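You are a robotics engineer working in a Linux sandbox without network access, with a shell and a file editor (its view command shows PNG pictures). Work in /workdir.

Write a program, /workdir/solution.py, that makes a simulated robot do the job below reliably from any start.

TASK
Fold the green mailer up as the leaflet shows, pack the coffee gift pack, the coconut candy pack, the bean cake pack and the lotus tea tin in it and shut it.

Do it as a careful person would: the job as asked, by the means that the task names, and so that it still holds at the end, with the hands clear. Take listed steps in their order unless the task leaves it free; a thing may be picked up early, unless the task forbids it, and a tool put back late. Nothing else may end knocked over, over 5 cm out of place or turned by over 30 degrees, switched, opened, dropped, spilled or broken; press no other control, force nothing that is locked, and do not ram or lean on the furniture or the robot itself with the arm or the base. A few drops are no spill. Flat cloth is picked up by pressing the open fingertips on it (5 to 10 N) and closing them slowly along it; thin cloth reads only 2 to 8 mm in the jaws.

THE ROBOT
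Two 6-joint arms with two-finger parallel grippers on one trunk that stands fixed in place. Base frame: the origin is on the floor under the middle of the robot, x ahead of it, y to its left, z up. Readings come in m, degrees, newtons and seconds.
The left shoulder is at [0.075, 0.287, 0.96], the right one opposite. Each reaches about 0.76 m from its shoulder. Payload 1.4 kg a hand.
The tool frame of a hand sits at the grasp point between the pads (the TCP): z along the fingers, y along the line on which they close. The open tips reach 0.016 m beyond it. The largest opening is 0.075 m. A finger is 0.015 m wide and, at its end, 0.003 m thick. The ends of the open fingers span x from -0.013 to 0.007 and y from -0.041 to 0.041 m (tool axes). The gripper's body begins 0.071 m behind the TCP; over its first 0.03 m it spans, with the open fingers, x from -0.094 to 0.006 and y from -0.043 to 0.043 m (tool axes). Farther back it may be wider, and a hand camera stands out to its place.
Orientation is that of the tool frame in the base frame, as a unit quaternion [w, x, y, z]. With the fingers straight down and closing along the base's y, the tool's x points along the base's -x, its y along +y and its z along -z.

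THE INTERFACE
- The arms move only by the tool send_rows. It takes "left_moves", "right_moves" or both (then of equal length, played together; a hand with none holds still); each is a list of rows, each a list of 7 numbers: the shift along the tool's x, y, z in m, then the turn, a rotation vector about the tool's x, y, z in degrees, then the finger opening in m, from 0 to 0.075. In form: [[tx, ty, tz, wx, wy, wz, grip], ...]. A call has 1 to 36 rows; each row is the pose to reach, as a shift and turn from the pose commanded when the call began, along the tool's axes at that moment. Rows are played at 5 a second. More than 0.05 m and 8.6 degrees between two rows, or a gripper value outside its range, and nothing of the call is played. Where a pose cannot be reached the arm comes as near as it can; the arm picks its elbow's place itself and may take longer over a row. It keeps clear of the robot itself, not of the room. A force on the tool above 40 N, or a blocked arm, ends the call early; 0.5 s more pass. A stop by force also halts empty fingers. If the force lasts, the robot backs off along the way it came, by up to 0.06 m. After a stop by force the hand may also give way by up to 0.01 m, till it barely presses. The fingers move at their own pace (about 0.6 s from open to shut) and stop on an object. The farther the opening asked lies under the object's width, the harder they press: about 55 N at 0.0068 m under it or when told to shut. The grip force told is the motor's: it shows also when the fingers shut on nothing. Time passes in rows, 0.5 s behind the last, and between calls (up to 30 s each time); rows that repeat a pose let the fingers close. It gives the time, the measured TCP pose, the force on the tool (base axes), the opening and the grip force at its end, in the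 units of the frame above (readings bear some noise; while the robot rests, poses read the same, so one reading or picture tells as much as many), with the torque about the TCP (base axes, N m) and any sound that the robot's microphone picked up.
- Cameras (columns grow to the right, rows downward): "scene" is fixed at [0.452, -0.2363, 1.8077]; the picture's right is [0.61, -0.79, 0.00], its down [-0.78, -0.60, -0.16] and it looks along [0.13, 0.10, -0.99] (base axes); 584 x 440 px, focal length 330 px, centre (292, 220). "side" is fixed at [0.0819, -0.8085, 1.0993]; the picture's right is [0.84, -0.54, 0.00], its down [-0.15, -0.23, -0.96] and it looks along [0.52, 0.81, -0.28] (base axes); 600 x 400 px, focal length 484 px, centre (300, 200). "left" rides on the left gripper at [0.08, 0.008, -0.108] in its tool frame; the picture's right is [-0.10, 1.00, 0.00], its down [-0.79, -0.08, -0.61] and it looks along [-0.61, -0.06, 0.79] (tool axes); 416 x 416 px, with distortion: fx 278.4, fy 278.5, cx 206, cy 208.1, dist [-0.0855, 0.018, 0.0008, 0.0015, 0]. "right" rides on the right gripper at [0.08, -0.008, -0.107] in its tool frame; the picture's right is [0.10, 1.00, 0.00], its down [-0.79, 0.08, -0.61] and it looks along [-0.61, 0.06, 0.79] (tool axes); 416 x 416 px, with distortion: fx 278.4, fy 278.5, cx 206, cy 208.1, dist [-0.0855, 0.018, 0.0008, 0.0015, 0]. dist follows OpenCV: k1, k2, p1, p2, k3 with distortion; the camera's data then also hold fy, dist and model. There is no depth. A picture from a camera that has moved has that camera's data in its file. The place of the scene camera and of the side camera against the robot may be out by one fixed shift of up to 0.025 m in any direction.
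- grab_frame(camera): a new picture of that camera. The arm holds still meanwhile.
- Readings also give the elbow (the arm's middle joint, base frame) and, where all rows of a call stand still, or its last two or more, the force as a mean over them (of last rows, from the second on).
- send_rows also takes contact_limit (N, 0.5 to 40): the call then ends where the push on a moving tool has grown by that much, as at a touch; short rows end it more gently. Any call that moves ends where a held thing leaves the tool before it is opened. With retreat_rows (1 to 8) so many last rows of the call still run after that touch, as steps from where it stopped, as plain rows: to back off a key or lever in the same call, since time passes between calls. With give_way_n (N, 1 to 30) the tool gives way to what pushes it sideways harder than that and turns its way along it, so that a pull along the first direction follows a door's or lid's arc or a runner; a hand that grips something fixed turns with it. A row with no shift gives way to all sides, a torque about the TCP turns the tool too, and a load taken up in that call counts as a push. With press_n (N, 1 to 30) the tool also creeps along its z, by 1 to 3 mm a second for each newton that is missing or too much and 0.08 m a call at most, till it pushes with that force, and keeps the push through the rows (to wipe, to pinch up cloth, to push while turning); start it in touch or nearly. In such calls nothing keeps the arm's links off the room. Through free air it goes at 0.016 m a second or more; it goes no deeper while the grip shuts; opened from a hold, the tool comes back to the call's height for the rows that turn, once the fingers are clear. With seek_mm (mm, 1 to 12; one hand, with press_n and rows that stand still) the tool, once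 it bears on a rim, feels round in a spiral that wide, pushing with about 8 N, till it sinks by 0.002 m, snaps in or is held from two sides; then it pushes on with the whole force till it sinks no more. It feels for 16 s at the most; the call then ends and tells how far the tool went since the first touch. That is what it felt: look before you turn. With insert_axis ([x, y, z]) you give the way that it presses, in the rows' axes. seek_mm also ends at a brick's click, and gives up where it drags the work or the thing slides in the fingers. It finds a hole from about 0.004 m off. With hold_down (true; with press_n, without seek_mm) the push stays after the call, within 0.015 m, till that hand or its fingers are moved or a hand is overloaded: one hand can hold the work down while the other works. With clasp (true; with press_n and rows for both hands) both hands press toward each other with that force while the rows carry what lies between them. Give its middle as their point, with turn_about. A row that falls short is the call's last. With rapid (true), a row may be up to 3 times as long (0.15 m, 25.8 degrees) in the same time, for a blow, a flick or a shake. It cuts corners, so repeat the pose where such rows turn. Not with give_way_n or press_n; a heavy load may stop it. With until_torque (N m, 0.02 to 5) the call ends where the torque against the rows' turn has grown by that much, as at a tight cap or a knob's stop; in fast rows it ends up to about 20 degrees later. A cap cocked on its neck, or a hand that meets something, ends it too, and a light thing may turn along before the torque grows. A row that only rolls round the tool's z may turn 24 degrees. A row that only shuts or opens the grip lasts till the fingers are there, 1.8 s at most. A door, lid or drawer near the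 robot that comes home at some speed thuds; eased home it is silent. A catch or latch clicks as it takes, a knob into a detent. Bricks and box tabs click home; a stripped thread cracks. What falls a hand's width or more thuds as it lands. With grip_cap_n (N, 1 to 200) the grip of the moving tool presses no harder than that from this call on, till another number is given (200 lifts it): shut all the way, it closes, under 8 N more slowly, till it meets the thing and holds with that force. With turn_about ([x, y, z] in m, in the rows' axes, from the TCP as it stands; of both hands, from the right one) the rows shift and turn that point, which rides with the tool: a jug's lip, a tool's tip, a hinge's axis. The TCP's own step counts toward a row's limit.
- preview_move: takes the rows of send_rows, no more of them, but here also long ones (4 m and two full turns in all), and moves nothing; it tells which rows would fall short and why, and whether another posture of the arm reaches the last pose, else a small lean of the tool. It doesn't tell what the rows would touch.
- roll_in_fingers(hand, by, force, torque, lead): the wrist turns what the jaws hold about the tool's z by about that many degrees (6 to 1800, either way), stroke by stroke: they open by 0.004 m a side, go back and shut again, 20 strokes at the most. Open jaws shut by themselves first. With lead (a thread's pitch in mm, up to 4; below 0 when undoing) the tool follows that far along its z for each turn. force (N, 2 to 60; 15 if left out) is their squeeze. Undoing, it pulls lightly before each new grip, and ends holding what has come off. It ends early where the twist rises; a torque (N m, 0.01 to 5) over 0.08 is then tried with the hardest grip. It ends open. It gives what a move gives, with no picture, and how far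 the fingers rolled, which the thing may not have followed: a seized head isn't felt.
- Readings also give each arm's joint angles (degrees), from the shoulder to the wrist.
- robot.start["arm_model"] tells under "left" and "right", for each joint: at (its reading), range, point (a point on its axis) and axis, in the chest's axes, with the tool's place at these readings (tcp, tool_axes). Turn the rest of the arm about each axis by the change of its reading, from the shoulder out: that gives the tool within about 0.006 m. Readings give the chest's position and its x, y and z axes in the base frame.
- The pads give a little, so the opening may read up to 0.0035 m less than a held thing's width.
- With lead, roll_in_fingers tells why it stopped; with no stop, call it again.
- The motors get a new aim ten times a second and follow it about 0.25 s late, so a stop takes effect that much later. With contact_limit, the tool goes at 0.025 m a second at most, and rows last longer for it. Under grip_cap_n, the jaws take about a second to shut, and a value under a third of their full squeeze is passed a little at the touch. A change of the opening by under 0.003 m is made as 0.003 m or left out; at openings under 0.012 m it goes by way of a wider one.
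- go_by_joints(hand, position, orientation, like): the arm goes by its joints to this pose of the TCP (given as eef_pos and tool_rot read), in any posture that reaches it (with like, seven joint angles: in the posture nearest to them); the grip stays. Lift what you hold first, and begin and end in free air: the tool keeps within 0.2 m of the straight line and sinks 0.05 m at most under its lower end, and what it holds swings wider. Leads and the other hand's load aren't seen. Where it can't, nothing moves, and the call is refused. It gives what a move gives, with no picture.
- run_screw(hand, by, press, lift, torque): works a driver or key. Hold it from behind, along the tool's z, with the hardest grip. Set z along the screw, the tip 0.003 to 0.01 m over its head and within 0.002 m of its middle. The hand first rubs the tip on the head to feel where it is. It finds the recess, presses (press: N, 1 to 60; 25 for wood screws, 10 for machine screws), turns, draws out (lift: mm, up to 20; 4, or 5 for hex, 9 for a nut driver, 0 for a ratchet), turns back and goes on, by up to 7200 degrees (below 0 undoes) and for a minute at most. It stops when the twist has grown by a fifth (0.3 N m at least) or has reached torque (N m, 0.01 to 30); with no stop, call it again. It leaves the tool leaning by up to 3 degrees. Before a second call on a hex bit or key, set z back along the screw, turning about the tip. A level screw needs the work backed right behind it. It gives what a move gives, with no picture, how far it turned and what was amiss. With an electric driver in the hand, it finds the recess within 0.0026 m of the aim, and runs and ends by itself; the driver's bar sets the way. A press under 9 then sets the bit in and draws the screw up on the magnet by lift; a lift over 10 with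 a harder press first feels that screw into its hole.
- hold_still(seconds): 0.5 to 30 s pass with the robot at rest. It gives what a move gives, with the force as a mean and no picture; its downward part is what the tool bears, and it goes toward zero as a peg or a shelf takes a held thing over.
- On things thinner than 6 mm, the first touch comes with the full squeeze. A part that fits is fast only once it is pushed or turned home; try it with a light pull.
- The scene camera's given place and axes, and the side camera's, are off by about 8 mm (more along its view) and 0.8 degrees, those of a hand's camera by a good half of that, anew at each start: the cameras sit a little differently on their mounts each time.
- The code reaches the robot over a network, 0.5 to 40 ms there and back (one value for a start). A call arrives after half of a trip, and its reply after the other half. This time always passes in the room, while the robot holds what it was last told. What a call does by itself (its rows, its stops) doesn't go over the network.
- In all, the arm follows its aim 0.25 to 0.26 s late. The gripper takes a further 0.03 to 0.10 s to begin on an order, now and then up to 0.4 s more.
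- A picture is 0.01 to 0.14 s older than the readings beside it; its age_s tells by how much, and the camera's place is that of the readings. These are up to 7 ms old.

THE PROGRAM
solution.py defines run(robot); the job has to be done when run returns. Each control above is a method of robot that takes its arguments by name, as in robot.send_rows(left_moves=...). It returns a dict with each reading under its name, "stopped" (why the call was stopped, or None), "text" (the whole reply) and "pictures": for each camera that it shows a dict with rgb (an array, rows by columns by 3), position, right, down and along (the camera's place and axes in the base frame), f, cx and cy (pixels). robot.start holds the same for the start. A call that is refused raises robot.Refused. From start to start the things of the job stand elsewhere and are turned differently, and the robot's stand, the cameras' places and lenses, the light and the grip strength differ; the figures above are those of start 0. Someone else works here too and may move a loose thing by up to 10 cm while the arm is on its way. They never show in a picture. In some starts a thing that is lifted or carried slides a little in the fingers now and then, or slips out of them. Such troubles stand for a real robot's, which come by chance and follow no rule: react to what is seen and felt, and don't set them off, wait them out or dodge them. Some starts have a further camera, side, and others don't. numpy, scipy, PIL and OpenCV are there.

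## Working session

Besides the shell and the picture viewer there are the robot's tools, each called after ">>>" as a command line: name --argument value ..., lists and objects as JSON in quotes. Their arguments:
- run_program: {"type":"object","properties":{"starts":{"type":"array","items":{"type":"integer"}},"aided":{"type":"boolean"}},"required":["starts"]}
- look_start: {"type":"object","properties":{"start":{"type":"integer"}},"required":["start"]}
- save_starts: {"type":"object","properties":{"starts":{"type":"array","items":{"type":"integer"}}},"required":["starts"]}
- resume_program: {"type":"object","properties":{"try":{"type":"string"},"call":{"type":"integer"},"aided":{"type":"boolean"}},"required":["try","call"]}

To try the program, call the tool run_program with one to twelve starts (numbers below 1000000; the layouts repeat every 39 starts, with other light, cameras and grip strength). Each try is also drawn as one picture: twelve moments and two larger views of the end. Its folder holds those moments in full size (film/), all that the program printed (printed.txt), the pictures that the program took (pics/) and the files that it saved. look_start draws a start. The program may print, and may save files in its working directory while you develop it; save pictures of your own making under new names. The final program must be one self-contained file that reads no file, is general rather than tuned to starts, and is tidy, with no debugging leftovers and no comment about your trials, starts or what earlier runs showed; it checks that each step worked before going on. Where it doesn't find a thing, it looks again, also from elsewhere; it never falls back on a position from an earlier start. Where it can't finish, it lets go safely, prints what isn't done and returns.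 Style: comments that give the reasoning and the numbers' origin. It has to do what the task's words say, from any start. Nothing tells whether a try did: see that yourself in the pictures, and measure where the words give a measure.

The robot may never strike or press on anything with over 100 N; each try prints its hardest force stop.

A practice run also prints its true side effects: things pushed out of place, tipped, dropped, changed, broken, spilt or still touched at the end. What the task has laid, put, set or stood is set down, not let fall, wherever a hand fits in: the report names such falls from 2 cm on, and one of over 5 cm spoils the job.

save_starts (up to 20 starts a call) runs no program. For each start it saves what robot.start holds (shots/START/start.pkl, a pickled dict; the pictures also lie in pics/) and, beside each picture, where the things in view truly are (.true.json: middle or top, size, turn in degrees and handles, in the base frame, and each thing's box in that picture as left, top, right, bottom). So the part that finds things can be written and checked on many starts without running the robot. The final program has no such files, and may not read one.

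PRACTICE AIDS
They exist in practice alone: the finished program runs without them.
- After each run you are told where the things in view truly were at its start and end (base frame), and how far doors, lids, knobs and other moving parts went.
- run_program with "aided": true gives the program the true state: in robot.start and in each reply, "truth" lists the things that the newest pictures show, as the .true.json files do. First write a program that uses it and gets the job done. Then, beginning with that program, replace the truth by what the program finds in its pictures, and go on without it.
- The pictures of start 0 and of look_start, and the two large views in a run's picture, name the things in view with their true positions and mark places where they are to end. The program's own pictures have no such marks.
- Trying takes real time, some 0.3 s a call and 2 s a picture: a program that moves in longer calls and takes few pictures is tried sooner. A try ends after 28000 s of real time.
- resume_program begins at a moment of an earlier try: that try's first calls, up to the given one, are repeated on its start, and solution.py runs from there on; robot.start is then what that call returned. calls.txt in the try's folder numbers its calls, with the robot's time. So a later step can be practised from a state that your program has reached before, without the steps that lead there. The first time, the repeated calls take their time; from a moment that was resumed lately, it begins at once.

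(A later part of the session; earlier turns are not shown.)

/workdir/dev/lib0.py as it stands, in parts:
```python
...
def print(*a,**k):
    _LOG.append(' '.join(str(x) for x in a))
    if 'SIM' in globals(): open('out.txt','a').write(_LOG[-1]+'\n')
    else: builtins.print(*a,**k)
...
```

```bash
cd /workdir; cat dev/lib0.py; cat dev/mk.py; cat dev/mont.py
```

```text
import numpy as np, cv2, pickle, time
from scipy.spatial.transform import Rotation as Rot
np.set_printoptions(precision=4,suppress=True,linewidth=160)
def quat2R(q): return Rot.from_quat([q[1],q[2],q[3],q[0]]).as_matrix()
def R2quat(R):
    q=Rot.from_matrix(R).as_quat(); return [q[3],q[0],q[1],q[2]]
def rotv(v): return Rot.from_rotvec(v).as_matrix()
def logR(R): return Rot.from_matrix(R).as_rotvec()
def Rz(a): return rotv([0,0,np.radians(a)])
def Ry(a): return rotv([0,np.radians(a),0])
def Rx(a): return rotv([np.radians(a),0,0])
DOWN=np.diag([-1.,1,-1])
def pose(p,R=np.eye(3)):
    T=np.eye(4);T[:3,:3]=R;T[:3,3]=p;return T
inv=np.linalg.inv
IDX=[0,1,3,4,5,6]
class Kin:
    def __init__(s,m,chest=(0,0,0.96)):
        s.q0=np.radians(np.array(m['at'])[IDX]); s.rng=np.radians(np.array(m['range'])[IDX])
        s.pt=np.array(m['point'])[IDX]+chest; s.ax=np.array(m['axis'],float)[IDX]; s.ax/=np.linalg.norm(s.ax,axis=1)[:,None]
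        U,_,V=np.linalg.svd(np.array(m['tool_axes']).T)
        s.T0=pose(np.array(m['tcp'])+chest,U@V)
    def fk(s,q,full=False):
        T=np.eye(4);P=[];A=[]
        for i in range(6):
            P.append(T[:3,:3]@s.pt[i]+T[:3,3]);A.append(T[:3,:3]@s.ax[i])
            R=cv2.Rodrigues(s.ax[i]*(q[i]-s.q0[i]))[0]
            T=T@pose(s.pt[i]-R@s.pt[i],R)
        T=T@s.T0
        if not full: return T
        P=np.array(P);A=np.array(A)
        return T,np.vstack([np.cross(A,T[:3,3]-P).T,A.T]),P
    def ik(s,T,q,it=40):
        q=q.copy()
        for _ in range(it):
            F,J,_=s.fk(q,True)
            e=np.r_[T[:3,3]-F[:3,3],0.2*cv2.Rodrigues(T[:3,:3]@F[:3,:3].T)[0].ravel()]
            if np.abs(e).max()<1e-5: break
            J[3:]*=0.2
            d=np.linalg.solve(J.T@J+1e-5*np.eye(6),J.T@e)
            d*=min(1,0.4/np.abs(d).max())
            q=np.clip(q+d,s.rng[:,0],s.rng[:,1])
        return q,np.linalg.norm(e)
def interp(A,B,t):
    return pose(A[:3,3]+t*(B[:3,3]-A[:3,3]),A[:3,:3]@rotv(t*logR(A[:3,:3].T@B[:3,:3])))
class Bot:
    def __init__(s,robot):
        s.r=robot; s.last=robot.start
        s.cmd={h:s.read(h) for h in('left','right')}
        s.grip={h:min(0.075,s.last[h+'_finger_gap']) for h in('left','right')}
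        s.log=[]
    def read(s,h): return pose(s.last[h+'_eef_pos'],quat2R(s.last[h+'_tool_rot']))
    def q(s,h): return np.radians(np.array(s.last[h+'_joint angles'])[IDX])
    def plan(s,h,way,v=0.03,w=7):
        out=[];A=s.cmd[h];g=s.grip[h]
        for B in way:
            if isinstance(B,tuple): B,g=B
            n=max(1,int(np.ceil(max(np.linalg.norm(B[:3,3]-A[:3,3])/v,np.degrees(np.linalg.norm(logR(A[:3,:3].T@B[:3,:3])))/w)-1e-6)))
            out+=[(interp(A,B,(i+1)/n),g) for i in range(n)];A=B
        return out
    def go(s,left=None,right=None,v=0.03,w=7,hold=0,**kw):
        P={h:s.plan(h,way,v,w) for h,way in(('left',left),('right',right)) if way is not None}
        n=max(len(p) for p in P.values())+hold
        for h in P: P[h]+= [P[h][-1]]*(n-len(P[h]))
        for k in range(0,n,36):
            a={}
            for h in P:
                I=inv(s.cmd[h]);rows=[]
                for T,g in P[h][k:k+36]:
                    D=I@T;rows.append([float(x) for x in np.r_[D[:3,3],np.degrees(logR(D[:3,:3])),g]])
                a[h+'_moves']=rows
            s.last=s.r.send_rows(**a,**kw)
            for h in P: s.cmd[h],s.grip[h]=P[h][k:k+36][-1]
            if s.last['stopped']:
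                print('STOP',s.last['stopped']);break
            if any('reach' in k for k in s.last):
                print('SHORT',[v for k,v in s.last.items() if 'reach' in k]); s.cmd={h:s.read(h) if any('reach' in k and h in k for k in s.last) else s.cmd[h] for h in s.cmd};break
        s.log.append(({h:s.cmd[h].copy() for h in s.cmd},{k:v for k,v in s.last.items() if k not in('pictures',)}))
        return s.last
    def show(s,h,tag=''):
        T=s.read(h);C=s.cmd[h]
        print(tag,h,'t',s.last['clock'],'pos',T[:3,3],'err mm',np.round(1e3*(T[:3,3]-C[:3,3]),1),'deg',np.round(np.degrees(logR(T[:3,:3]@C[:3,:3].T)),1),'F',s.last[h+'_contact_force'],'q',np.round(np.degrees(s.q(h))))
    def pic(s,c):
        r=s.r.grab_frame(camera=c); s.truth=r.get('truth'); p=r['pictures'][c]
        s.log.append(('pic',c,p,s.truth,{k:v for k,v in s.last.items() if k not in('pictures',)}))
        return p
    def save(s): pickle.dump(s.log,open('log.pkl','wb'))
def box_frame(truth):
    th={t['name']:t for t in truth}
    c=np.array(th['green mailer']['centre']);c[2]=0.72
    return pose(c,Rz(th['green mailer']['yaw']+90))
def tool(az,tilt,roll=0):
    """fingers lean by tilt from straight down toward azimuth az; roll 0 = camera under/behind"""
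    return Rz(az)@Ry(-tilt)@DOWN@Rz(roll)
def lean(az,tilt,yaw):
    """hand turned by yaw about the vertical (0: camera toward -x), then the fingers leaned toward az"""
    return Rz(az)@Ry(-tilt)@Rz(-az)@Rz(yaw)@DOWN
def seedq(h,T):
    s=1 if h=='left' else -1
    a=np.arctan2(T[1,3]-0.3*s,T[0,3]-0.06)
    return np.array([-s*a,0.6,1.7,0.8,np.pi/2,0])
def jgo(b,K,**tg):
    P={}
    for h,(T,g) in tg.items():
        q0,_=K[h].ik(b.cmd[h],b.q(h)); q1,e=K[h].ik(T,seedq(h,T),80)
        if e>1e-3: print('UNREACH',h,T[:3,3],np.degrees(q1).round(),e); return False
        P[h]=[(K[h].fk(q0+(q1-q0)*t),g) for t in np.linspace(0,1,2+int(np.abs(q1-q0).max()/0.13))[1:]]
    r=b.go(**P,v=0.045,w=8.4,hold=2)
    for k in r:
        if 'reach' in k or 'short' in k: print('SHORT',k,r[k]); b.cmd={h:b.read(h) for h in b.cmd}; return False
    return True
import builtins
_LOG=[]
def print(*a,**k):
    _LOG.append(' '.join(str(x) for x in a))
    if 'SIM' in globals(): open('out.txt','a').write(_LOG[-1]+'\n')
    else: builtins.print(*a,**k)
class Cal:
    def __init__(s,b,K,off): s.b=b;s.K=K;s.off={h:np.radians(off[h]) for h in off}
    def cmd(s,h,T,q=None):
        q,e=s.K[h].ik(T,seedq(h,T) if q is None else q,60)
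        if e>1e-3: print('UNREACH',h,T[:3,3],np.degrees(q).round(),e)
        return s.K[h].fk(q-s.off[h])
    def true(s,h):
        T=s.b.read(h);q,_=s.K[h].ik(T,s.b.q(h));return s.K[h].fk(q+s.off[h])
def angles(b):
    o=[]
    for t in b.last['truth']:
        if 'now' in t and abs(t['now'])>0.5: o.append('%s=%.0f'%(''.join(w[0] for w in t['name'].split()[2:]),t['now']))
        if t['name']=='green mailer': o.append('box %s %s t%s'%(t['centre'],t['yaw'],t['tilt']))
    return ' '.join(o)
KP=np.array([80,80,80,10,10,10.])
TIP=np.array([0,0,0.016])
class Ex:
    def __init__(s,robot,B,off):
        s.b=Bot(robot);s.B=B;s.K={h:Kin(robot.start['arm_model'][h]) for h in('left','right')};s.c=Cal(s.b,s.K,off);s.t0=time.time()
    def P(s,h,p,R,F=(0,0,0),tip=TIP):
        T=s.B@pose(np.array(p)*1e-3-R@tip,R);K=s.K[h]
        q,e=K.ik(T,seedq(h,T),60)
        if e>1e-3: print('UNREACH',h,p,np.degrees(q).round(),e)
        Fb=s.B[:3,:3]@np.array(F,float);_,J,_=K.fk(q,True)
        return K.fk(q-s.c.off[h]+J.T@np.r_[Fb,np.cross(T[:3,:3]@tip,Fb)]/KP)
    def tip(s,h,tip=TIP):
        T=inv(s.B)@s.c.true(h);return 1e3*(T[:3,3]+T[:3,:3]@tip)
    def rep(s,h,tag=''):
        b=s.b
        print(tag,h[0],'%.0f/%.0f'%(b.last['clock'],time.time()-s.t0),'tip',s.tip(h).round(1),'F',b.last.get(h+'_mean force',b.last[h+'_contact_force']),angles(b),*[(k,v) for k,v in b.last.items() if 'sound' in k or 'reach' in k or 'hear' in k])
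OFF6={'right':[-0.33,0.95,-1.91,3.5,1.57,-1.],'left':[-0.52,-0.81,2.09,-1.57,-0.73,2.31]}
def run(robot):
    try: run2(robot)
    except SystemExit: pass
def spheres(K,q):
    T,J,P=K.fk(q,True)
    loc=np.array([[0,0,0,12],[-20,0,-30,30],[-44,0,-70,50],[-44,0,-120,35],[-44,0,-166,35],[88,0,-122,20],[40,0,-125,12]])*1e-3
    S=[np.c_[loc[:,:3]@T[:3,:3].T+T[:3,3],loc[:,3]]]
    o=P[5]+T[:3,2]*((P[4]-P[5])@T[:3,2])
    S.append([[*(o+1.5*(P[4]-o)),0.035],[*P[3],0.04]]+[[*(P[3]+(P[2]-P[3])*t),0.035] for t in(.25,.5,.75,1)])
    return np.vstack(S)
def dist(K,ql,qr):
    A=spheres(K['left'],ql);B=spheres(K['right'],qr)
    return (np.linalg.norm(A[:,None,:3]-B[None,:,:3],axis=2)-A[:,None,3]-B[None,:,3]).min()
def ang(b,n):
    for t in b.last['truth']:
        if t['name']=='green mailer '+n: return t['now']
    return np.nan
def rp(x,h,tag,tip=TIP):
    b=x.b;a=angles(b).replace('box [0.378, -0.056, 0.721] -90.0 t0','').replace('box [0.378, -0.056, 0.722] -90.0 t0','')
    print(tag,'%.0fs'%b.last['clock'],x.tip(h,tip).round(1),'F',np.round(b.last.get(h+'_mean force',b.last[h+'_contact_force']),1),a,*[v for k,v in b.last.items() if 'sound' in k or 'hear' in k])
def variant(tag):
    import os
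    for i in range(99):
        try: os.makedirs(f'/tmp/lock_{tag}_{i}');return i
        except FileExistsError: pass
import sys,pickle,base64,glob
# mk.py exp [run] : build solution.py, embedding the last commanded poses of that run
src=open('dev/lib0.py').read()
if len(sys.argv)>2:
    L=pickle.load(open(glob.glob(f'runs/{sys.argv[2]}_*')[0]+'/log.pkl','rb'))
    cmd=[e for e in L if e[0]!='pic'][-1][0]
    src+='CMD=%r\nCMD={h:np.array(v) for h,v in CMD.items()}\n'%{h:v.tolist() for h,v in cmd.items()}
    src+='ARM=%r\n'%pickle.load(open('shots/6/start.pkl','rb'))['arm_model']
    src=src.replace("robot.start['arm_model']","ARM").replace("s.cmd={h:s.read(h) for h in('left','right')}","s.cmd=CMD")
open('solution.py','w').write(src+open(f'dev/{sys.argv[1]}.py').read())
import sys,glob,os
from PIL import Image, ImageDraw
# usage: mont.py run cols scale names...
run=sys.argv[1]; cols=int(sys.argv[2]); sc=float(sys.argv[3]); pats=sys.argv[4:]
d=sorted(glob.glob(f'runs/{run}_*'))[-1] if run!='last' else sorted(glob.glob('runs/*'),key=lambda s:int(os.path.basename(s).split('_')[0]))[-1]
fs=[]
for p in pats: fs+=sorted(glob.glob(f'{d}/pics/{p}.png')) or sorted(glob.glob(f'{d}/{p}.png')) or sorted(glob.glob(f'{d}/{p}.jpg'))
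ims=[Image.open(f).convert('RGB') for f in fs]
ims=[im.resize((int(im.width*sc),int(im.height*sc)),Image.LANCZOS) for im in ims]
w=max(i.width for i in ims);h=max(i.height for i in ims)
W=Image.new('RGB',(w*min(cols,len(ims)),h*((len(ims)+cols-1)//cols)))
for k,(im,f) in enumerate(zip(ims,fs)):
    ImageDraw.Draw(im).text((3,3),os.path.basename(f),fill=(255,255,0));W.paste(im,((k%cols)*w,(k//cols)*h))
W.save('v/m.png');print(d,len(ims),W.size)
```

```bash
cd /workdir; cat dev/flat.py; cat dev/kcal.py; cat dev/tips.py
```

```text
exec(open('dev/lib0.py').read())
from scipy.ndimage import map_coordinates
TH=0.0026
def camT(p):
    U,_,V=np.linalg.svd(np.c_[p['right'],p['down'],p['along']]); return pose(p['position'],U@V)
def projc(p,C):
    z=np.maximum(C[...,2],1e-3);x=C[...,0]/z;y=C[...,1]/z
    if 'dist' in p:
        k1,k2,p1,p2,k3=p['dist'];r=np.minimum(x*x+y*y,2.5);f=1+r*(k1+r*(k2+r*k3))
        x,y=x*f+2*p1*x*y+p2*(r+2*x*x),y*f+p1*(r+2*y*y)+2*p2*x*y
    return np.stack([p['cx']+p['f']*x,p['cy']+p.get('fy',p['f'])*y],-1)
def proj(p,T,P): return projc(p,(P-T[:3,3])@T[:3,:3])
half=[(-114.1,14),(-114.1,96),None,(-112,101),(-109.8,124),None,(-108.4,128),(-97.6,148),None,(-94,150.8),(-62,150.8),None,(-57.3,152),(-57.3,158),None,(-53,168),(-50,220),None,(-16,222.6),(16,222.6),None,(50,220),(53,168),None,(57.3,158),(57.3,152),None,(62,150.8),(94,150.8),None,(97.6,148),(108.4,128),None,(109.8,124),(112,101),None,(117.6,101.3),(126.6,114.4),(139.8,126.3),(157.2,137.7),None,(164,140),(196,140),None,(200.2,138),(215.4,94),None,(227,86.7),(253,86.7),None,(275.3,64),(275.3,0)]
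segs=[(a,b) for a,b in zip(half,half[1:]) if a and b]
for s in(1,-1):
    segs+=[((s*20,94.3),(s*38,94.3))[::s],((s*20,98.4),(s*38,98.4))[::-s],((s*17.7,98.5),(s*17.7,95))[::s],((s*40.8,98.5),(s*40.8,95))[::-s]]
SID=[]
def samples(segs,step=2.5):
    P=[];D=[]
    for si,(a,b) in enumerate(segs):
        a=np.array(a,float);b=np.array(b,float);L=np.linalg.norm(b-a);n=max(1,int(L/step))
        for t in (np.arange(n)+.5)/n:
            q=a+(b-a)*t;d=(b-a)/L;nn=np.array([-d[1],d[0]])
            SID.extend([(si,t)]*2);P+=[[q[0],q[1]],[q[0],-q[1]]];D+=[[nn[0],nn[1]],[nn[0],-nn[1]]]
    return np.c_[np.array(P)*1e-3,np.full(len(P),TH)],np.c_[np.array(D),np.zeros(len(P))]
def green(rgb):
    f=rgb.astype(np.float32); f=cv2.GaussianBlur(f,(0,0),0.6)
    return (f[...,1]-f[...,0])/(f.sum(-1)+30),f.sum(-1)/3
def fit(p,T,P,N,ranges=(25,18,12,8,5,4,3,3)):
    g,lum=green(p['rgb']);H,W=g.shape
    for rg in ranges:
        uv=proj(p,T,P);tg=proj(p,T,P+1e-3*np.cross([0,0,1],N))-uv;tg/=np.linalg.norm(tg,axis=1)[:,None]+1e-9
        n=np.c_[tg[:,1],-tg[:,0]];n*=np.sign(((proj(p,T,P+1e-3*N)-uv)*n).sum(1))[:,None]
        s=np.arange(-rg-4,rg+4.01,0.5);S=uv[:,None]+s[None,:,None]*n[:,None]
        ok=(S.min(1)>1).all(1)&(S[...,0].max(1)<W-2)&(S[...,1].max(1)<H-2)
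        v=map_coordinates(g,[S[...,1],S[...,0]],order=1);l=map_coordinates(lum,[S[...,1],S[...,0]],order=1)
        d=(v[:,6:-10]-v[:,10:-6]); d=d*(v[:,:-16]>0.06)*((v[:,16:]<-0.02)|(v[:,13:-3]<-0.02))
        k=np.clip(d.argmax(1),1,d.shape[1]-2);i=np.arange(len(k));a,b,c=d[i,k-1],d[i,k],d[i,k+1]
        off=s[k+8]+0.5*np.clip(0.5*(a-c)/(a-2*b+c-1e-9),-1,1); ok&=b>0.04
        J=[]
        for j in range(6):
            e=np.zeros(6);e[j]=1e-5;J.append(((proj(p,T@pose(e[:3],rotv(e[3:])),P)-uv)*n).sum(1)/1e-5)
        J=np.array(J).T[ok];r=off[ok];x=np.zeros(6)
        for _ in range(8):
            w=1/(1+((r-J@x)/max(0.5,rg/6))**2)
            A=J.T@(J*w[:,None])+np.diag([1e3]*3+[1e2]*3); x=np.linalg.solve(A,J.T@(w*r))
        T=T@pose(x[:3],rotv(x[3:]))
    return T,ok,off,np.linalg.inv(A)
def rect(p,T,X,Y,z=TH):
    uv=proj(p,T,np.stack([X,Y,X*0+z],-1)).astype(np.float32)
    return cv2.remap(p['rgb'],uv[...,0],uv[...,1],cv2.INTER_CUBIC)
if __name__=='__main__':
    L=pickle.load(open('runs/005_start6/log.pkl','rb'));B=pose([0.378,-0.0563,0.72])
    P,N=samples(segs); ims=[];ws=[]
    X,Y=np.meshgrid(np.arange(0.29,-0.125,-0.00025),np.arange(0.235,-0.235,-0.00025),indexing='ij')
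    out=[];RES=[]
    for e in [e for e in L if e[0]=='pic' and e[1] in('left','right')][:32]:
        p=e[2];T0=inv(B)@camT(p);T,ok,off,C=fit(p,T0,P,N)
        if 0: print(e[1],ok.sum(),np.median(np.abs(off[ok])).round(2),(1e3*(T[:3,3]-T0[:3,3])).round(1),np.degrees(logR(T[:3,:3]@T0[:3,:3].T)).round(1))
        out.append((e,T,C))
        uv=proj(p,T,P);tg=proj(p,T,P+1e-3*np.cross([0,0,1],N))-uv;tg/=np.linalg.norm(tg,axis=1)[:,None]+1e-9
        sc=np.abs(((proj(p,T,P+1e-3*N)-uv)*np.c_[tg[:,1],-tg[:,0]]).sum(1))
        facing=((T[:3,3]-P)*N).sum(1)>0
        RES+=[(*SID[k],off[k]/sc[k],facing[k]) for k in np.where(ok&(sc>0.6))[0]]
        if ok.sum()<60 or np.median(np.abs(off[ok]))>1.2: continue
        im=rect(p,T,X,Y);m=(im.max(-1)>0)&~((im.max(-1).astype(int)-im.min(-1)<14))
        m=cv2.morphologyEx(m.astype(np.uint8),cv2.MORPH_CLOSE,np.ones((15,15)));m=cv2.erode(m,np.ones((25,25)))
        dist=np.sqrt((X-T[0,3])**2+(Y-T[1,3])**2+T[2,3]**2);w=(m*(T[2,3]/dist**2)**5).astype(np.float32)
        if not ims: ims=[0,0]
        ims[0]=ims[0]+im*w[...,None];ims[1]=ims[1]+w
    m=ims[0]/(ims[1][...,None]+1e-9);np.save('dev/avg.npy',m.astype(np.uint8));pickle.dump(out,open('dev/fits.pkl','wb'))
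    RES=np.array(RES)
    for si,sg in enumerate(segs):
        r=RES[RES[:,0]==si]
        md=lambda v: round(float(np.median(v)),2) if len(v) else None
        print(sg,len(r),'ends',md(r[r[:,1]<.5,2]),md(r[r[:,1]>=.5,2]),'facing',md(r[r[:,3]>0,2]),'away',md(r[r[:,3]==0,2]))
exec(open('dev/flat.py').read().split("if __name__")[0])
from scipy.optimize import least_squares
st=pickle.load(open('shots/6/start.pkl','rb'));F=pickle.load(open('dev/fits.pkl','rb'));B=pose([0.378,-0.0563,0.72])
L=pickle.load(open('runs/005_start6/log.pkl','rb'))
for h in('right','left'):
    K=Kin(st['arm_model'][h]);D=[]
    for e,T,C in F:
        if e[1]!=h: continue
        r=e[4];q=np.radians(np.array(r[h+'_joint angles'])[IDX]);Tr=pose(r[h+'_eef_pos'],quat2R(r[h+'_tool_rot']))
        M=inv(Tr)@camT(e[2]);Fk,J,Pj=K.fk(q,True)
        # gravity torques of three point masses
        tau=np.zeros(6);A=J[3:].T
        for m,c,n in [(1.2,(Pj[1]+Pj[2])/2,2),(1.0,(Pj[2]+Pj[3])/2,3),(0.45,Pj[4],4),(0.4,Pj[5],5),(0.7,(Fk@[-0.04,0,-0.08,1])[:3],6)]:
            for i in range(n): tau[i]+=A[i]@np.cross(c-Pj[i],[0,0,-9.81*m])
        D.append((q,Tr,M,B@T,C,J,tau))
    print(h,'fk-read mm',np.round([1e3*np.linalg.norm(K.fk(d[0])[:3,3]-d[1][:3,3]) for d in D],1));print(D[0][2][:3])
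    def res(x,mode,raw=False):
        out=[]
        for q,Tr,M,T,C,J,tau in D:
            dq=x[:6]+(mode>0)*x[12:18]*tau+(mode>1)*x[18:24]*np.tanh(tau/0.1)
            Tt=K.fk(q+dq)@inv(K.fk(q))@Tr
            Tc=Tt@M@pose(x[6:9],rotv(x[9:12]))
            E=inv(Tc)@T;e=np.r_[E[:3,3],logR(E[:3,:3])]
            if raw:
                Tm=T@inv(M@pose(x[6:9],rotv(x[9:12])));out.append(np.r_[1e3*(Tm-Tt)[:3,3],np.degrees(logR(Tm[:3,:3]@Tt[:3,:3].T))])
            else:
                S=C*9+np.diag([5e-4]*3+[2e-3]*3)**2;out.append(np.linalg.solve(np.linalg.cholesky(S),e))
        if raw: return np.array(out)
        return np.r_[np.concatenate(out),x/np.r_[[0.05]*6,[0.004]*3,[0.01]*3,[0.02]*6,[0.01]*6]]
    for mode in(0,1,2):
        o=least_squares(res,np.zeros(24),args=(mode,),loss='soft_l1')
        x=o.x;print(mode,'cost',o.cost,'off',np.degrees(x[:6]).round(2),'cam',(x[6:9]*1e3).round(1),np.degrees(x[9:12]).round(2),'compl deg/Nm',np.degrees(x[12:18]).round(2),'bl',np.degrees(x[18:]).round(2))
        r=res(x,mode,True);print('  rms',np.sqrt((r**2).mean(0)).round(2))
    print(r.round(1))
exec(open('dev/flat.py').read().split("if __name__")[0])
F=pickle.load(open('dev/fits.pkl','rb'))
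X={'right':([1.8,-3.7,11.3],[-0.27,0.35,0.11]),'left':([-2.8,-5.8,8.8],[-0.32,0.14,0.14])}
prof=[(0.016,-0.006,0.006,0,0.002),(-0.012,-0.032,0.006,0.001,0.006),(-0.052,-0.075,0.006,0.0035,0.024)]
ims=[]
for k in (6,7,18,19):
    e,T,C=F[k];h=e[1];r=e[4];p=e[2];Tr=pose(r[h+'_eef_pos'],quat2R(r[h+'_tool_rot']));M=inv(Tr)@camT(p);g=r[h+'_finger_gap']
    im=cv2.resize((255*(p['rgb']/255.)**0.6).astype(np.uint8)[150:330,100:320],None,fx=4,fy=4,interpolation=cv2.INTER_CUBIC)
    for Mx,col in((M,(255,0,0)),(M@pose(np.array(X[h][0])*1e-3,rotv(np.radians(X[h][1]))),(0,0,255))):
        for s in(1,-1):
            for z,x0,x1,y0,y1 in prof:
                P=np.array([[x0,y0,z],[x1,y0,z],[x1,y1,z],[x0,y1,z]])+[0,g/2,0];P[:,1]*=s
                uv=(proj(p,Mx,P)-[100,150]+0.5)*4-0.5;cv2.polylines(im,[uv.round().astype(np.int32)],True,col,1)
    ims.append(im);print(h,p['f'],p['cx'],p['cy'],g)
cv2.imwrite('v/m.png',np.vstack([np.hstack(ims[:2]),np.hstack(ims[2:])])[...,::-1])
```

View /workdir/start0/pics/000_scene.png

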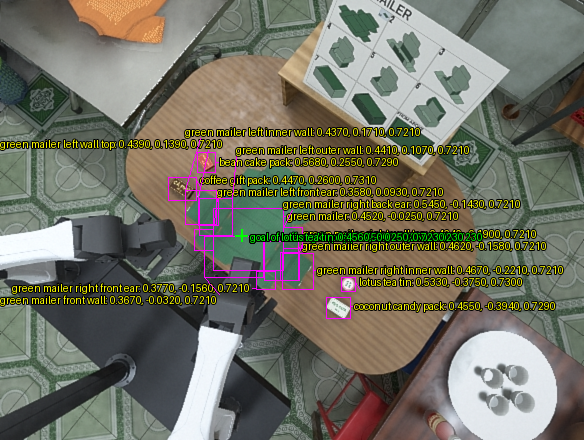

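View /workdir/start0/pics/000_side.png

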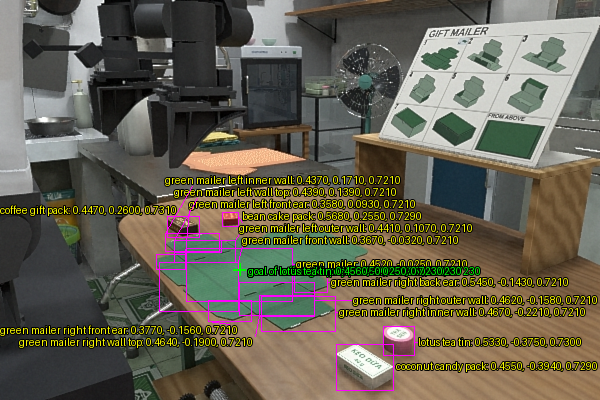

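View /workdir/v/leaf_side.png

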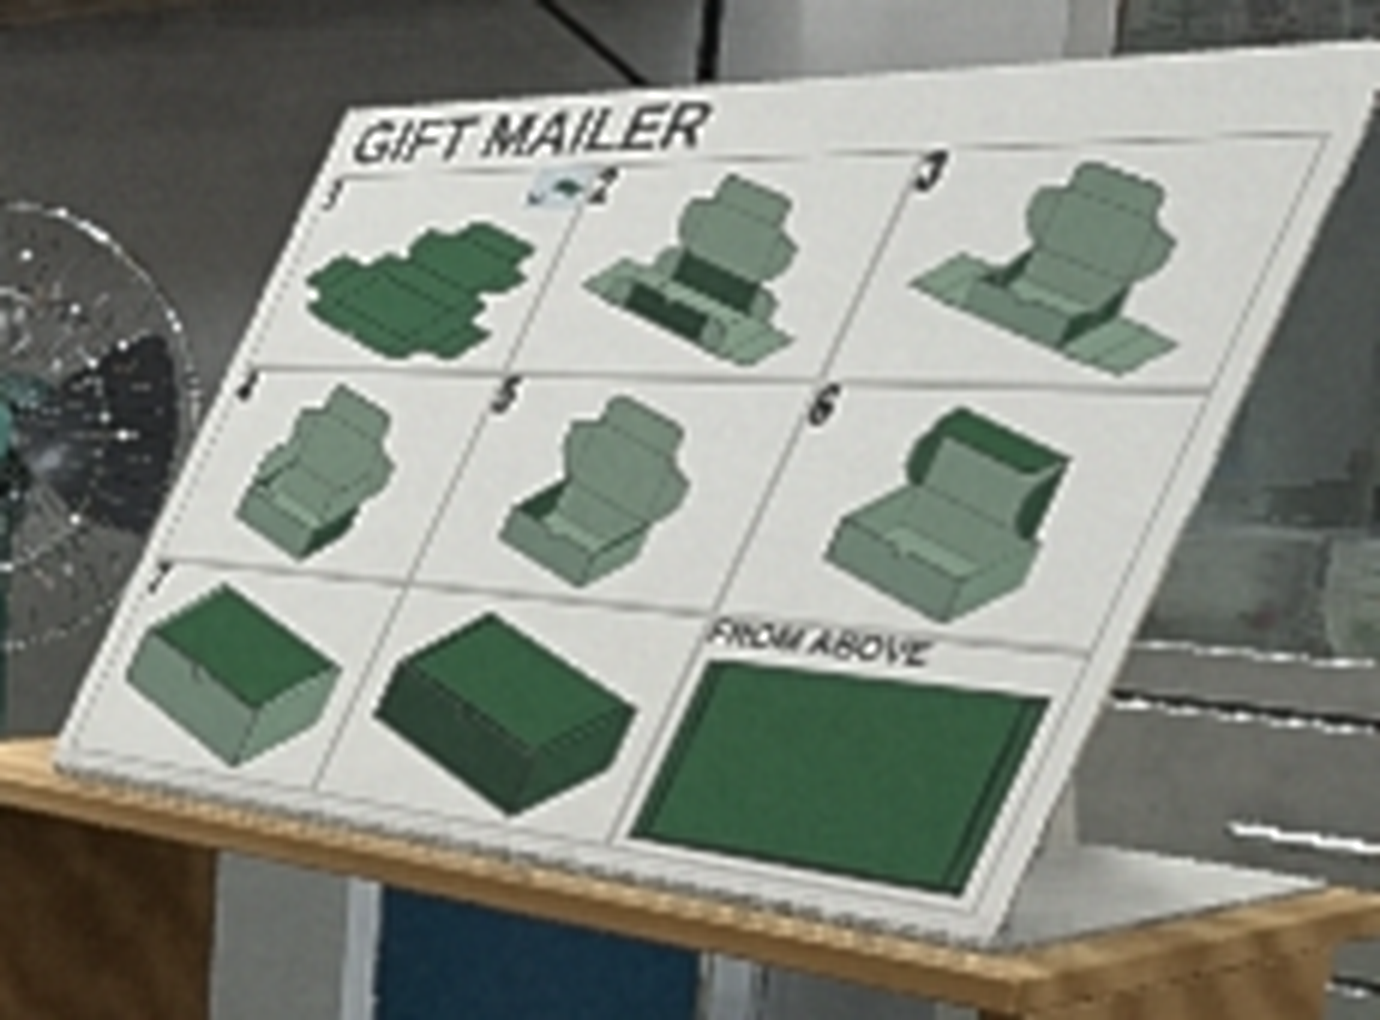

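```bash
cd /workdir; cat dev/e8.py; cat dev/e9.py; cat dev/e10.py; cat dev/e2.py; python3 - <<'E'
import pickle,pprint
st=pickle.load(open('shots/6/start.pkl','rb'))
print(st.keys())
pprint.pprint(st['arm_model'],width=200,compact=True)
print(st['text'])
E
cat shots/6/pics/*scene.true.json | head -c 3000
```

```text
SIM=1
def run2(robot):
    x=Ex(robot,pose([0.378,-0.0563,0.72]),OFF6);b=x.b;P=x.P
    RL=lean(-80,30,-20)
    tip=np.array([0,-0.035,0.016]);Q=lambda p,F=(0,0,0):P('right',p,RR,F,tip)
    L=lambda F:P('left',(-75,40,3),RL,F)
    tp=lambda: x.tip('right',tip).round(1);rep=lambda t:rp(x,'right',t,tip)
    X=-80;RR=lean(90,12,0)
    jgo(b,x.K,right=(Q((X,-163,40)),0.07));jgo(b,x.K,left=(P('left',(-75,40,30),RL),0))
    b.go(left=[P('left',(-75,40,4),RL)]);b.go(left=[L((0,0,-12))])
    b.pic('side')
    for N in(3,5):
        b.go(right=[Q((X,-163,30)),Q((X,-163,9)),Q((X,-163,1),(0,0,-1))],hold=1,v=0.015)
        rep(('trial',N));z0=tp()[2]
        b.go(right=[Q((X,-161,z0),(0,0,-1.5)),Q((X,-152,z0),(0,2,-1.5)),Q((X,-151,z0),(0,4,-1.5))],v=0.006,hold=1);rep('edge');y0=tp()[1]
        def arc(a,f,r=50.8):
            c,s=np.cos(np.radians(a)),np.sin(np.radians(a))
            return Q((X,y0+r-r*c,z0+r*s),(0,f*c+1*s,1*c-f*s))
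        for aa in ((0,2,5,8),(12,16,20),(25,30,35),(40,45,50)):
            b.go(right=[arc(a,N) for a in aa],v=0.01);rep(aa)
            if ang(b,'right front ear')<aa[-1]*0.3: break
        else: break
        p=tp();b.go(right=[Q(p+[0,0,15]),Q((X,-163,40))]);rep('failed')
    else: return
    b.pic('right')
    p=tp();b.go(right=[Q(p),Q(p+[0,-12,5]),Q((X,-163,45)),Q((X,-163,10))],v=0.012);rep('released')
    b.last=robot.hold_still(seconds=3);rep('  3s')
    back=lambda: b.go(right=[Q((X,-155,z))],v=0.02,hold=1)
    z=10
    for a in (60,90,105,120,135):
        z1=36 if a<130 else 30
        yy=-100-1.3-(z1-4)/np.tan(np.radians(a))
        b.go(right=[Q((X,-155,z)),Q((X,-138,z)),Q((X,yy,z1),(0,0.7,0))],v=0.012,hold=2);rep(('push',a))
        z=30;back();rep('  back')
        if a in(90,120):
            b.last=robot.hold_still(seconds=4);rep('  4s')
    b.pic('side');b.pic('right')
    b.save()
SIM=1
def run2(robot):
    import os
    print(os.getcwd(),os.path.exists('/workdir/runs'),list(robot.start))
    x=Ex(robot,pose([0.378,-0.0563,0.72]),OFF6);b=x.b;P=x.P;b.grip={'left':0,'right':0.07}
    tip=np.array([0,-0.035,0.016]);Q=lambda p,F=(0,0,0):P('right',p,RR,F,tip)
    tp=lambda: x.tip('right',tip).round(1);rep=lambda t:rp(x,'right',t,tip)
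    X=-82;RR=lean(90,12,0)
    b.go(right=[Q((X,-162,30)),Q((X,-160,7))],v=0.02)
    for a in (70,90,110,130,145,160):
        if a>120: RR=lean(90,30,0)
        pts=[Q((X,-150,7)),Q((X,-128,9))]
        for t in range(45,a+1,15): 
            c,s=np.cos(np.radians(t)),np.sin(np.radians(t));pts+=[Q((X,-100-33*c-2*s,2+33*s-2*c))]
        c,s=np.cos(np.radians(a)),np.sin(np.radians(a));pts+=[Q((X,-100-33*c-2*s,2+33*s-2*c),(0,1*s,1*c))]
        b.go(right=pts,v=0.015,hold=2);rep(('push',a))
        b.go(right=pts[-2:1:-2]+[Q((X,-150,20))],v=0.025,hold=1);rep('  back')
        if a in(90,160):
            b.last=robot.hold_still(seconds=8);rep('  8s')
    b.pic('side');b.pic('right')
    b.save()
SIM=1
def run2(robot):
    x=Ex(robot,pose([0.378,-0.0563,0.72]),OFF6);b=x.b;P=x.P
    V=variant('e10a');tx,ty,N,aa=[(9,14,4,(2,6,12,20,28,34)),(9,14,6,(2,6,12,20,28,34)),(22,14,4,(2,6,12,20,28,34)),(9,14,4,(1,2,4,6,8,10,12,14,17,20,24,28,32))][V%4]
    print('variant',V,tx,ty,N,aa)
    RL=lean(-115,40,-40);g=0.05
    tip=np.array([0,g/2,0.016]);Q=lambda p,F=(0,0,0):P('right',p,RR,F,tip)
    L=lambda F:P('left',(-15,-20,3),RL,F)
    tp=lambda: x.tip('right',tip).round(1);rep=lambda t:rp(x,'right',t,tip)
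    Y=-35;RR=Ry(-tx)@lean(90,ty,90)
    jgo(b,x.K,right=(Q((-130,Y-60,60)),g));jgo(b,x.K,left=(P('left',(-15,-20,30),RL),0));b.go(right=[Q((-130,Y,30))])
    b.go(left=[P('left',(-15,-20,4),RL)]);b.go(left=[L((-2,0,-14))])
    b.pic('side')
    for k in range(4):
        b.go(right=[Q((-130,Y,20)),Q((-128,Y,9)),Q((-128,Y,1),(0,0,-1))],hold=1,v=0.015)
        z0=tp()[2]
        b.go(right=[Q((-124,Y,z0),(0,0,-1.5)),Q((-115,Y,z0),(2,0,-1.5)),Q((-112,Y,z0),(4,0,-1.5))],v=0.008,hold=1);x0=tp()[0];rep(('edge',z0))
        if ang(b,'front wall')>12: break
        def arc(a,f,r=57.6):
            c,s=np.cos(np.radians(a)),np.sin(np.radians(a))
            return Q((x0+r-r*c,Y,z0+r*s),(f*c+1.5*s,0,1.5*c-f*s))
        b.go(right=[arc(a,N) for a in aa],v=0.04);rep('lifted')
        p=tp();b.go(right=[Q(p+[-12,0,8]),Q((-130,Y,35))],v=0.015);rep('released')
    if ang(b,'front wall')<5: return
    b.go(left=[L((0,0,-1)),P('left',(-15,-20,20),RL),P('left',(40,20,20),RL),P('left',(40,20,4),RL),P('left',(40,20,3),RL,(0,0,-14))])
    b.pic('right');b.save()
def run(robot):
    b=Bot(robot); B=box_frame(robot.start['truth']); K={h:Kin(robot.start['arm_model'][h]) for h in('left','right')}
    rng=np.random.default_rng(1)
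    park={'left':pose([0.25,0.42,0.98],tool(20,10)),'right':pose([0.25,-0.42,0.98],tool(-20,10))}
    jgo(b,K,left=(park['left'],0.075),right=(park['right'],0.075)); b.pic('scene')
    for h,s in(('right',-1),('left',1)):
        n=0
        while n<16:
            p=(B@[rng.uniform(-0.02,0.14),rng.uniform(-0.1,0.1)+0.03*s,rng.uniform(0.06,0.16),1])[:3]
            R=lean(-s*rng.uniform(-40,110),rng.uniform(0,45),-s*rng.uniform(-50,110))
            T=pose(p,R); cam=T@[0.08,0,-0.108,1]; al=R@[-0.61+0.35*0.79,0,0.79+0.35*0.61]
            hit=inv(B)@(cam+np.r_[al,0]*(0.72-cam[2])/al[2])
            if al[2]>-0.6 or abs(hit[0]-0.03)>0.08 or abs(hit[1])>0.12: continue
            q,e=K[h].ik(T,seedq(h,T),60)
            if e>1e-3 or (np.minimum(q-K[h].rng[:,0],K[h].rng[:,1]-q)<0.08).any(): continue
            n+=1
            jgo(b,K,**{h:(T,0.075 if n%2 else 0.0)}); b.show(h); b.pic(h)
        jgo(b,K,**{h:(park[h],0.075)})
    # the left gripper seen by the right camera
    def look(cam,at,up):
        al=np.array(at)-cam;al/=np.linalg.norm(al);rt=np.cross(-np.array(up),al);rt/=np.linalg.norm(rt)
        Rc=np.c_[rt,np.cross(al,rt),al]
        Ct=pose([0.08,-0.008,-0.107],np.array([[0.10,1,0],[-0.79,0.08,-0.61],[-0.61,0.06,0.79]]).T)
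        U,_,V=np.linalg.svd(Ct[:3,:3]);Ct[:3,:3]=U@V
        return pose(cam,Rc)@inv(Ct)
    for roll in (0,90,-90):
      for g in (0.075,0.0):
        jgo(b,K,left=(pose([0.42,0.02,0.80],tool(-45,60,roll)),g),right=(pose([0.40,-0.17,0.88],tool(45,45,180-90)),0.075))
        b.show('left');b.show('right');b.pic('right');b.pic('side')
    b.save()
dict_keys(['stopped', 'text', 'clock', 'left_eef_pos', 'left_tool_rot', 'left_contact_force', 'left_moment', 'left_finger_gap', 'left_gripper_force', 'left_joint angles', 'left_elbow', 'right_eef_pos', 'right_tool_rot', 'right_contact_force', 'right_moment', 'right_finger_gap', 'right_gripper_force', 'right_joint angles', 'right_elbow', 'chest position', 'chest axes', 'pictures', 'arm_model'])
{'left': {'at': [36.96, 26.45, 0.0, 82.58, 70.91, 89.72, 36.72],
          'axis': [[0.0, 0.0, -1.0], [0.6012, 0.7991, 0.0], [0.0, 0.0, 0.0], [0.6012, 0.7991, 0.0], [0.6012, 0.7991, 0.0], [0.7991, -0.6012, 0.001], [0.0021, 0.0045, 1.0]],
          'point': [[0.06, 0.3, -0.0409], [0.076, 0.288, 0.0], [0.076, 0.288, 0.0], [0.1699, 0.2173, 0.2364], [0.3706, 0.0662, 0.2132], [0.4023, 0.0425, 0.1393], [0.3706, 0.0661, 0.1039]],
          'range': [[-148.0, 173.0], [-88.0, 118.0], [0.0, 0.0], [2.0, 175.0], [-88.0, 88.0], [2.0, 178.0], [-118.0, 118.0]],
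          'slides': [False, False, False, False, False, False, False],
          'tcp': [0.3264, 0.0657, -0.027],
          'tool_axes': [[-1.0, 0.0042, 0.002], [0.0042, 1.0, -0.0045], [-0.0021, -0.0045, -1.0]]},
 'right': {'at': [19.76, 19.39, 0.0, 92.77, 67.65, 89.73, 19.76],
           'axis': [[0.0, 0.0, 1.0], [-0.3381, 0.9411, 0.0], [0.0, 0.0, 0.0], [-0.3381, 0.9411, 0.0], [-0.3381, 0.9411, 0.0], [-0.9411, -0.3381, -0.0034], [0.0016, 0.0056, -1.0]],
           'point': [[0.06, -0.3, -0.0409], [0.0788, -0.2932, 0.0], [0.0788, -0.2932, 0.0], [0.1613, -0.2636, 0.249], [0.3961, -0.1792, 0.2122], [0.4336, -0.1658, 0.1383], [0.3964, -0.179, 0.1029]],
           'range': [[-148.0, 173.0], [-88.0, 118.0], [0.0, 0.0], [2.0, 175.0], [-88.0, 88.0], [2.0, 178.0], [-118.0, 118.0]],
           'slides': [False, False, False, False, False, False, False],
           'tcp': [0.3527, -0.1782, -0.0282],
           'tool_axes': [[-1.0, 0.0001, -0.0016], [0.0001, 1.0, 0.0056], [0.0016, 0.0056, -1.0]]}}
clock: 0.0
left_eef_pos: [0.3263, 0.0658, 0.933]
left_tool_rot: [-0.001, 0.002, 1.0, -0.003]
left_contact_force: [0.3, 0.0, 0.1]
left_moment: [0.02, -0.03, 0.01]
left_finger_gap: 0.0751
left_gripper_force: 0.0
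left_joint angles: [37.0, 26.4, 0.0, 82.6, 70.9, 89.7, 36.7]
left_elbow: [0.17, 0.2171, 1.196]
right_eef_pos: [0.3528, -0.1782, 0.932]
right_tool_rot: [0.001, 0.0, 1.0, 0.003]
right_contact_force: [0.8, 0.1, 0.3]
right_moment: [0.01, -0.02, -0.02]
right_finger_gap: 0.0751
right_gripper_force: 0.1
right_joint angles: [19.8, 19.4, 0.0, 92.8, 67.7, 89.7, 19.8]
right_elbow: [0.1612, -0.264, 1.2091]
chest position: [0.0, 0.0001, 0.9601]
chest axes: [[1.0, 0.0, 0.0], [0.0, 1.0, 0.0], [0.0, 0.0, 1.0]]
{"time_s": 0.0, "things": [{"name": "green mailer", "centre": [0.378, -0.056, 0.721], "size": [0.206, 0.113, 0.003], "yaw": -90.0, "tilt": 0, "foot_top_z": [0.72, 0.723], "box": [237, 208, 300, 272]}, {"name": "coffee gift pack", "centre": [0.311, 0.261, 0.731], "size": [0.08, 0.042, 0.022], "yaw": -79.0, "tilt": 0, "foot_top_z": [0.72, 0.742], "box": [168, 202, 194, 214]}, {"name": "green mailer inside", "top": [0.382, -0.056, 0.723], "size": [0.162, 0.086], "yaw": -90.0}, {"name": "coconut candy pack", "centre": [0.326, -0.363, 0.729], "size": [0.066, 0.038, 0.018], "yaw": -97.0, "tilt": 0, "foot_top_z": [0.72, 0.738], "box": [336, 294, 361, 318]}, {"name": "bean cake pack", "centre": [0.433, 0.291, 0.729], "size": [0.056, 0.036, 0.018], "yaw": -81.0, "tilt": 0, "foot_top_z": [0.72, 0.738], "box": [184, 159, 201, 171]}, {"name": "lotus tea tin", "centre": [0.473, -0.378, 0.73], "size": [0.042, 0.042, 0.021], "yaw": 17.0, "tilt": 0, "foot_top_z": [0.72, 0.741], "box": [370, 261, 384, 275]}, {"name": "green mailer right outer wall", "centre": [0.378, -0.189, 0.721], "moves": "turns", "axis": [-1.0, 0.0, 0.0], "pivot": [0.378, -0.16, 0.721], "now": -0.0, "shut_open": [90.0, 0.0]}, {"name": "green mailer left front ear", "centre": [0.293, 0.068, 0.721], "handles": [[0.297, 0.088, 0.721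]], "moves": "turns", "axis": [1.0, 0.0, 0.0], "pivot": [0.291, 0.044, 0.721], "now": -0.0, "shut_open": [90.0, 0.0], "box": [218, 230, 237, 252]}, {"name": "green mailer right wall top", "centre": [0.378, -0.221, 0.721], "moves": "turns", "axis": [-1.0, 0.0, 0.0], "pivot": [0.378, -0.218, 0.721], "now": 0.0, "shut_open": [90.0, 0.0]}, {"name": "green mailer left outer wall", "centre": [0.378, 0.076, 0.721], "moves": "turns", "axis": [1.0, 0.0, 0.0], "pivot": [0.378, 0.047, 0.721], "now": -0.0, "shut_open": [90.0, 0.0], "box": [222, 205, 257, 237]}, {"name": "green mailer right front ear", "centre": [0.294, -0.181, 0.721], "handles": [[0.298, -0.201, 0.721]], "moves": "turns", "axis": [-1.0, 0.0, 0.0], "pivot": [0.292, -0.156, 0.721], "now": -0.0, "shut_open": [90.0, 0.0], "box": [282, 272, 293, 291]}, {"name": "green mailer left wall top", "centre": [0.378, 0.109, 0.721], "moves": "turns", "axis": [1.0, 0.0, 0.0], "pivot": [0.378, 0.105, 0.721], "now": 0.0, "shut_open": [90.0, 0.0]}, {"name": "green mailer right inner wall", "centre": [0.378, -0.253, 0.721], "handles": [[0.378, -0.274, 0.721]], "moves": "turns", "axis": [-1.0, 0.0, 0.0], "pivot": [0.378, -0.224, 0.721], "now": 0.0, "shut_open": [90.0, 0.0], "box": [318, 258, 343, 291]}, {"name": "green mailer left inner wall", "centre": [0.377, 0.14, 0.721], "handles": [[0.377, 0.161, 0.721]], "moves": "turns", "axis": [1.0, 0.0, 0.0], "pivot": [0.378, 0.112, 0.721], "now": 0.0, "shut_open": [90.0, 0.0], "box": [210, 214, 225, 225]}, {"name": "green mailer right back ear", "centre": [0.462, -0.181, 0.721], "handles": [[0.458, -0.201, 0.721]], "moves": "turns", "axis": [-1.0, 0.0, 0.0], "pivot": [0.464, -0.156, 0.721]
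```

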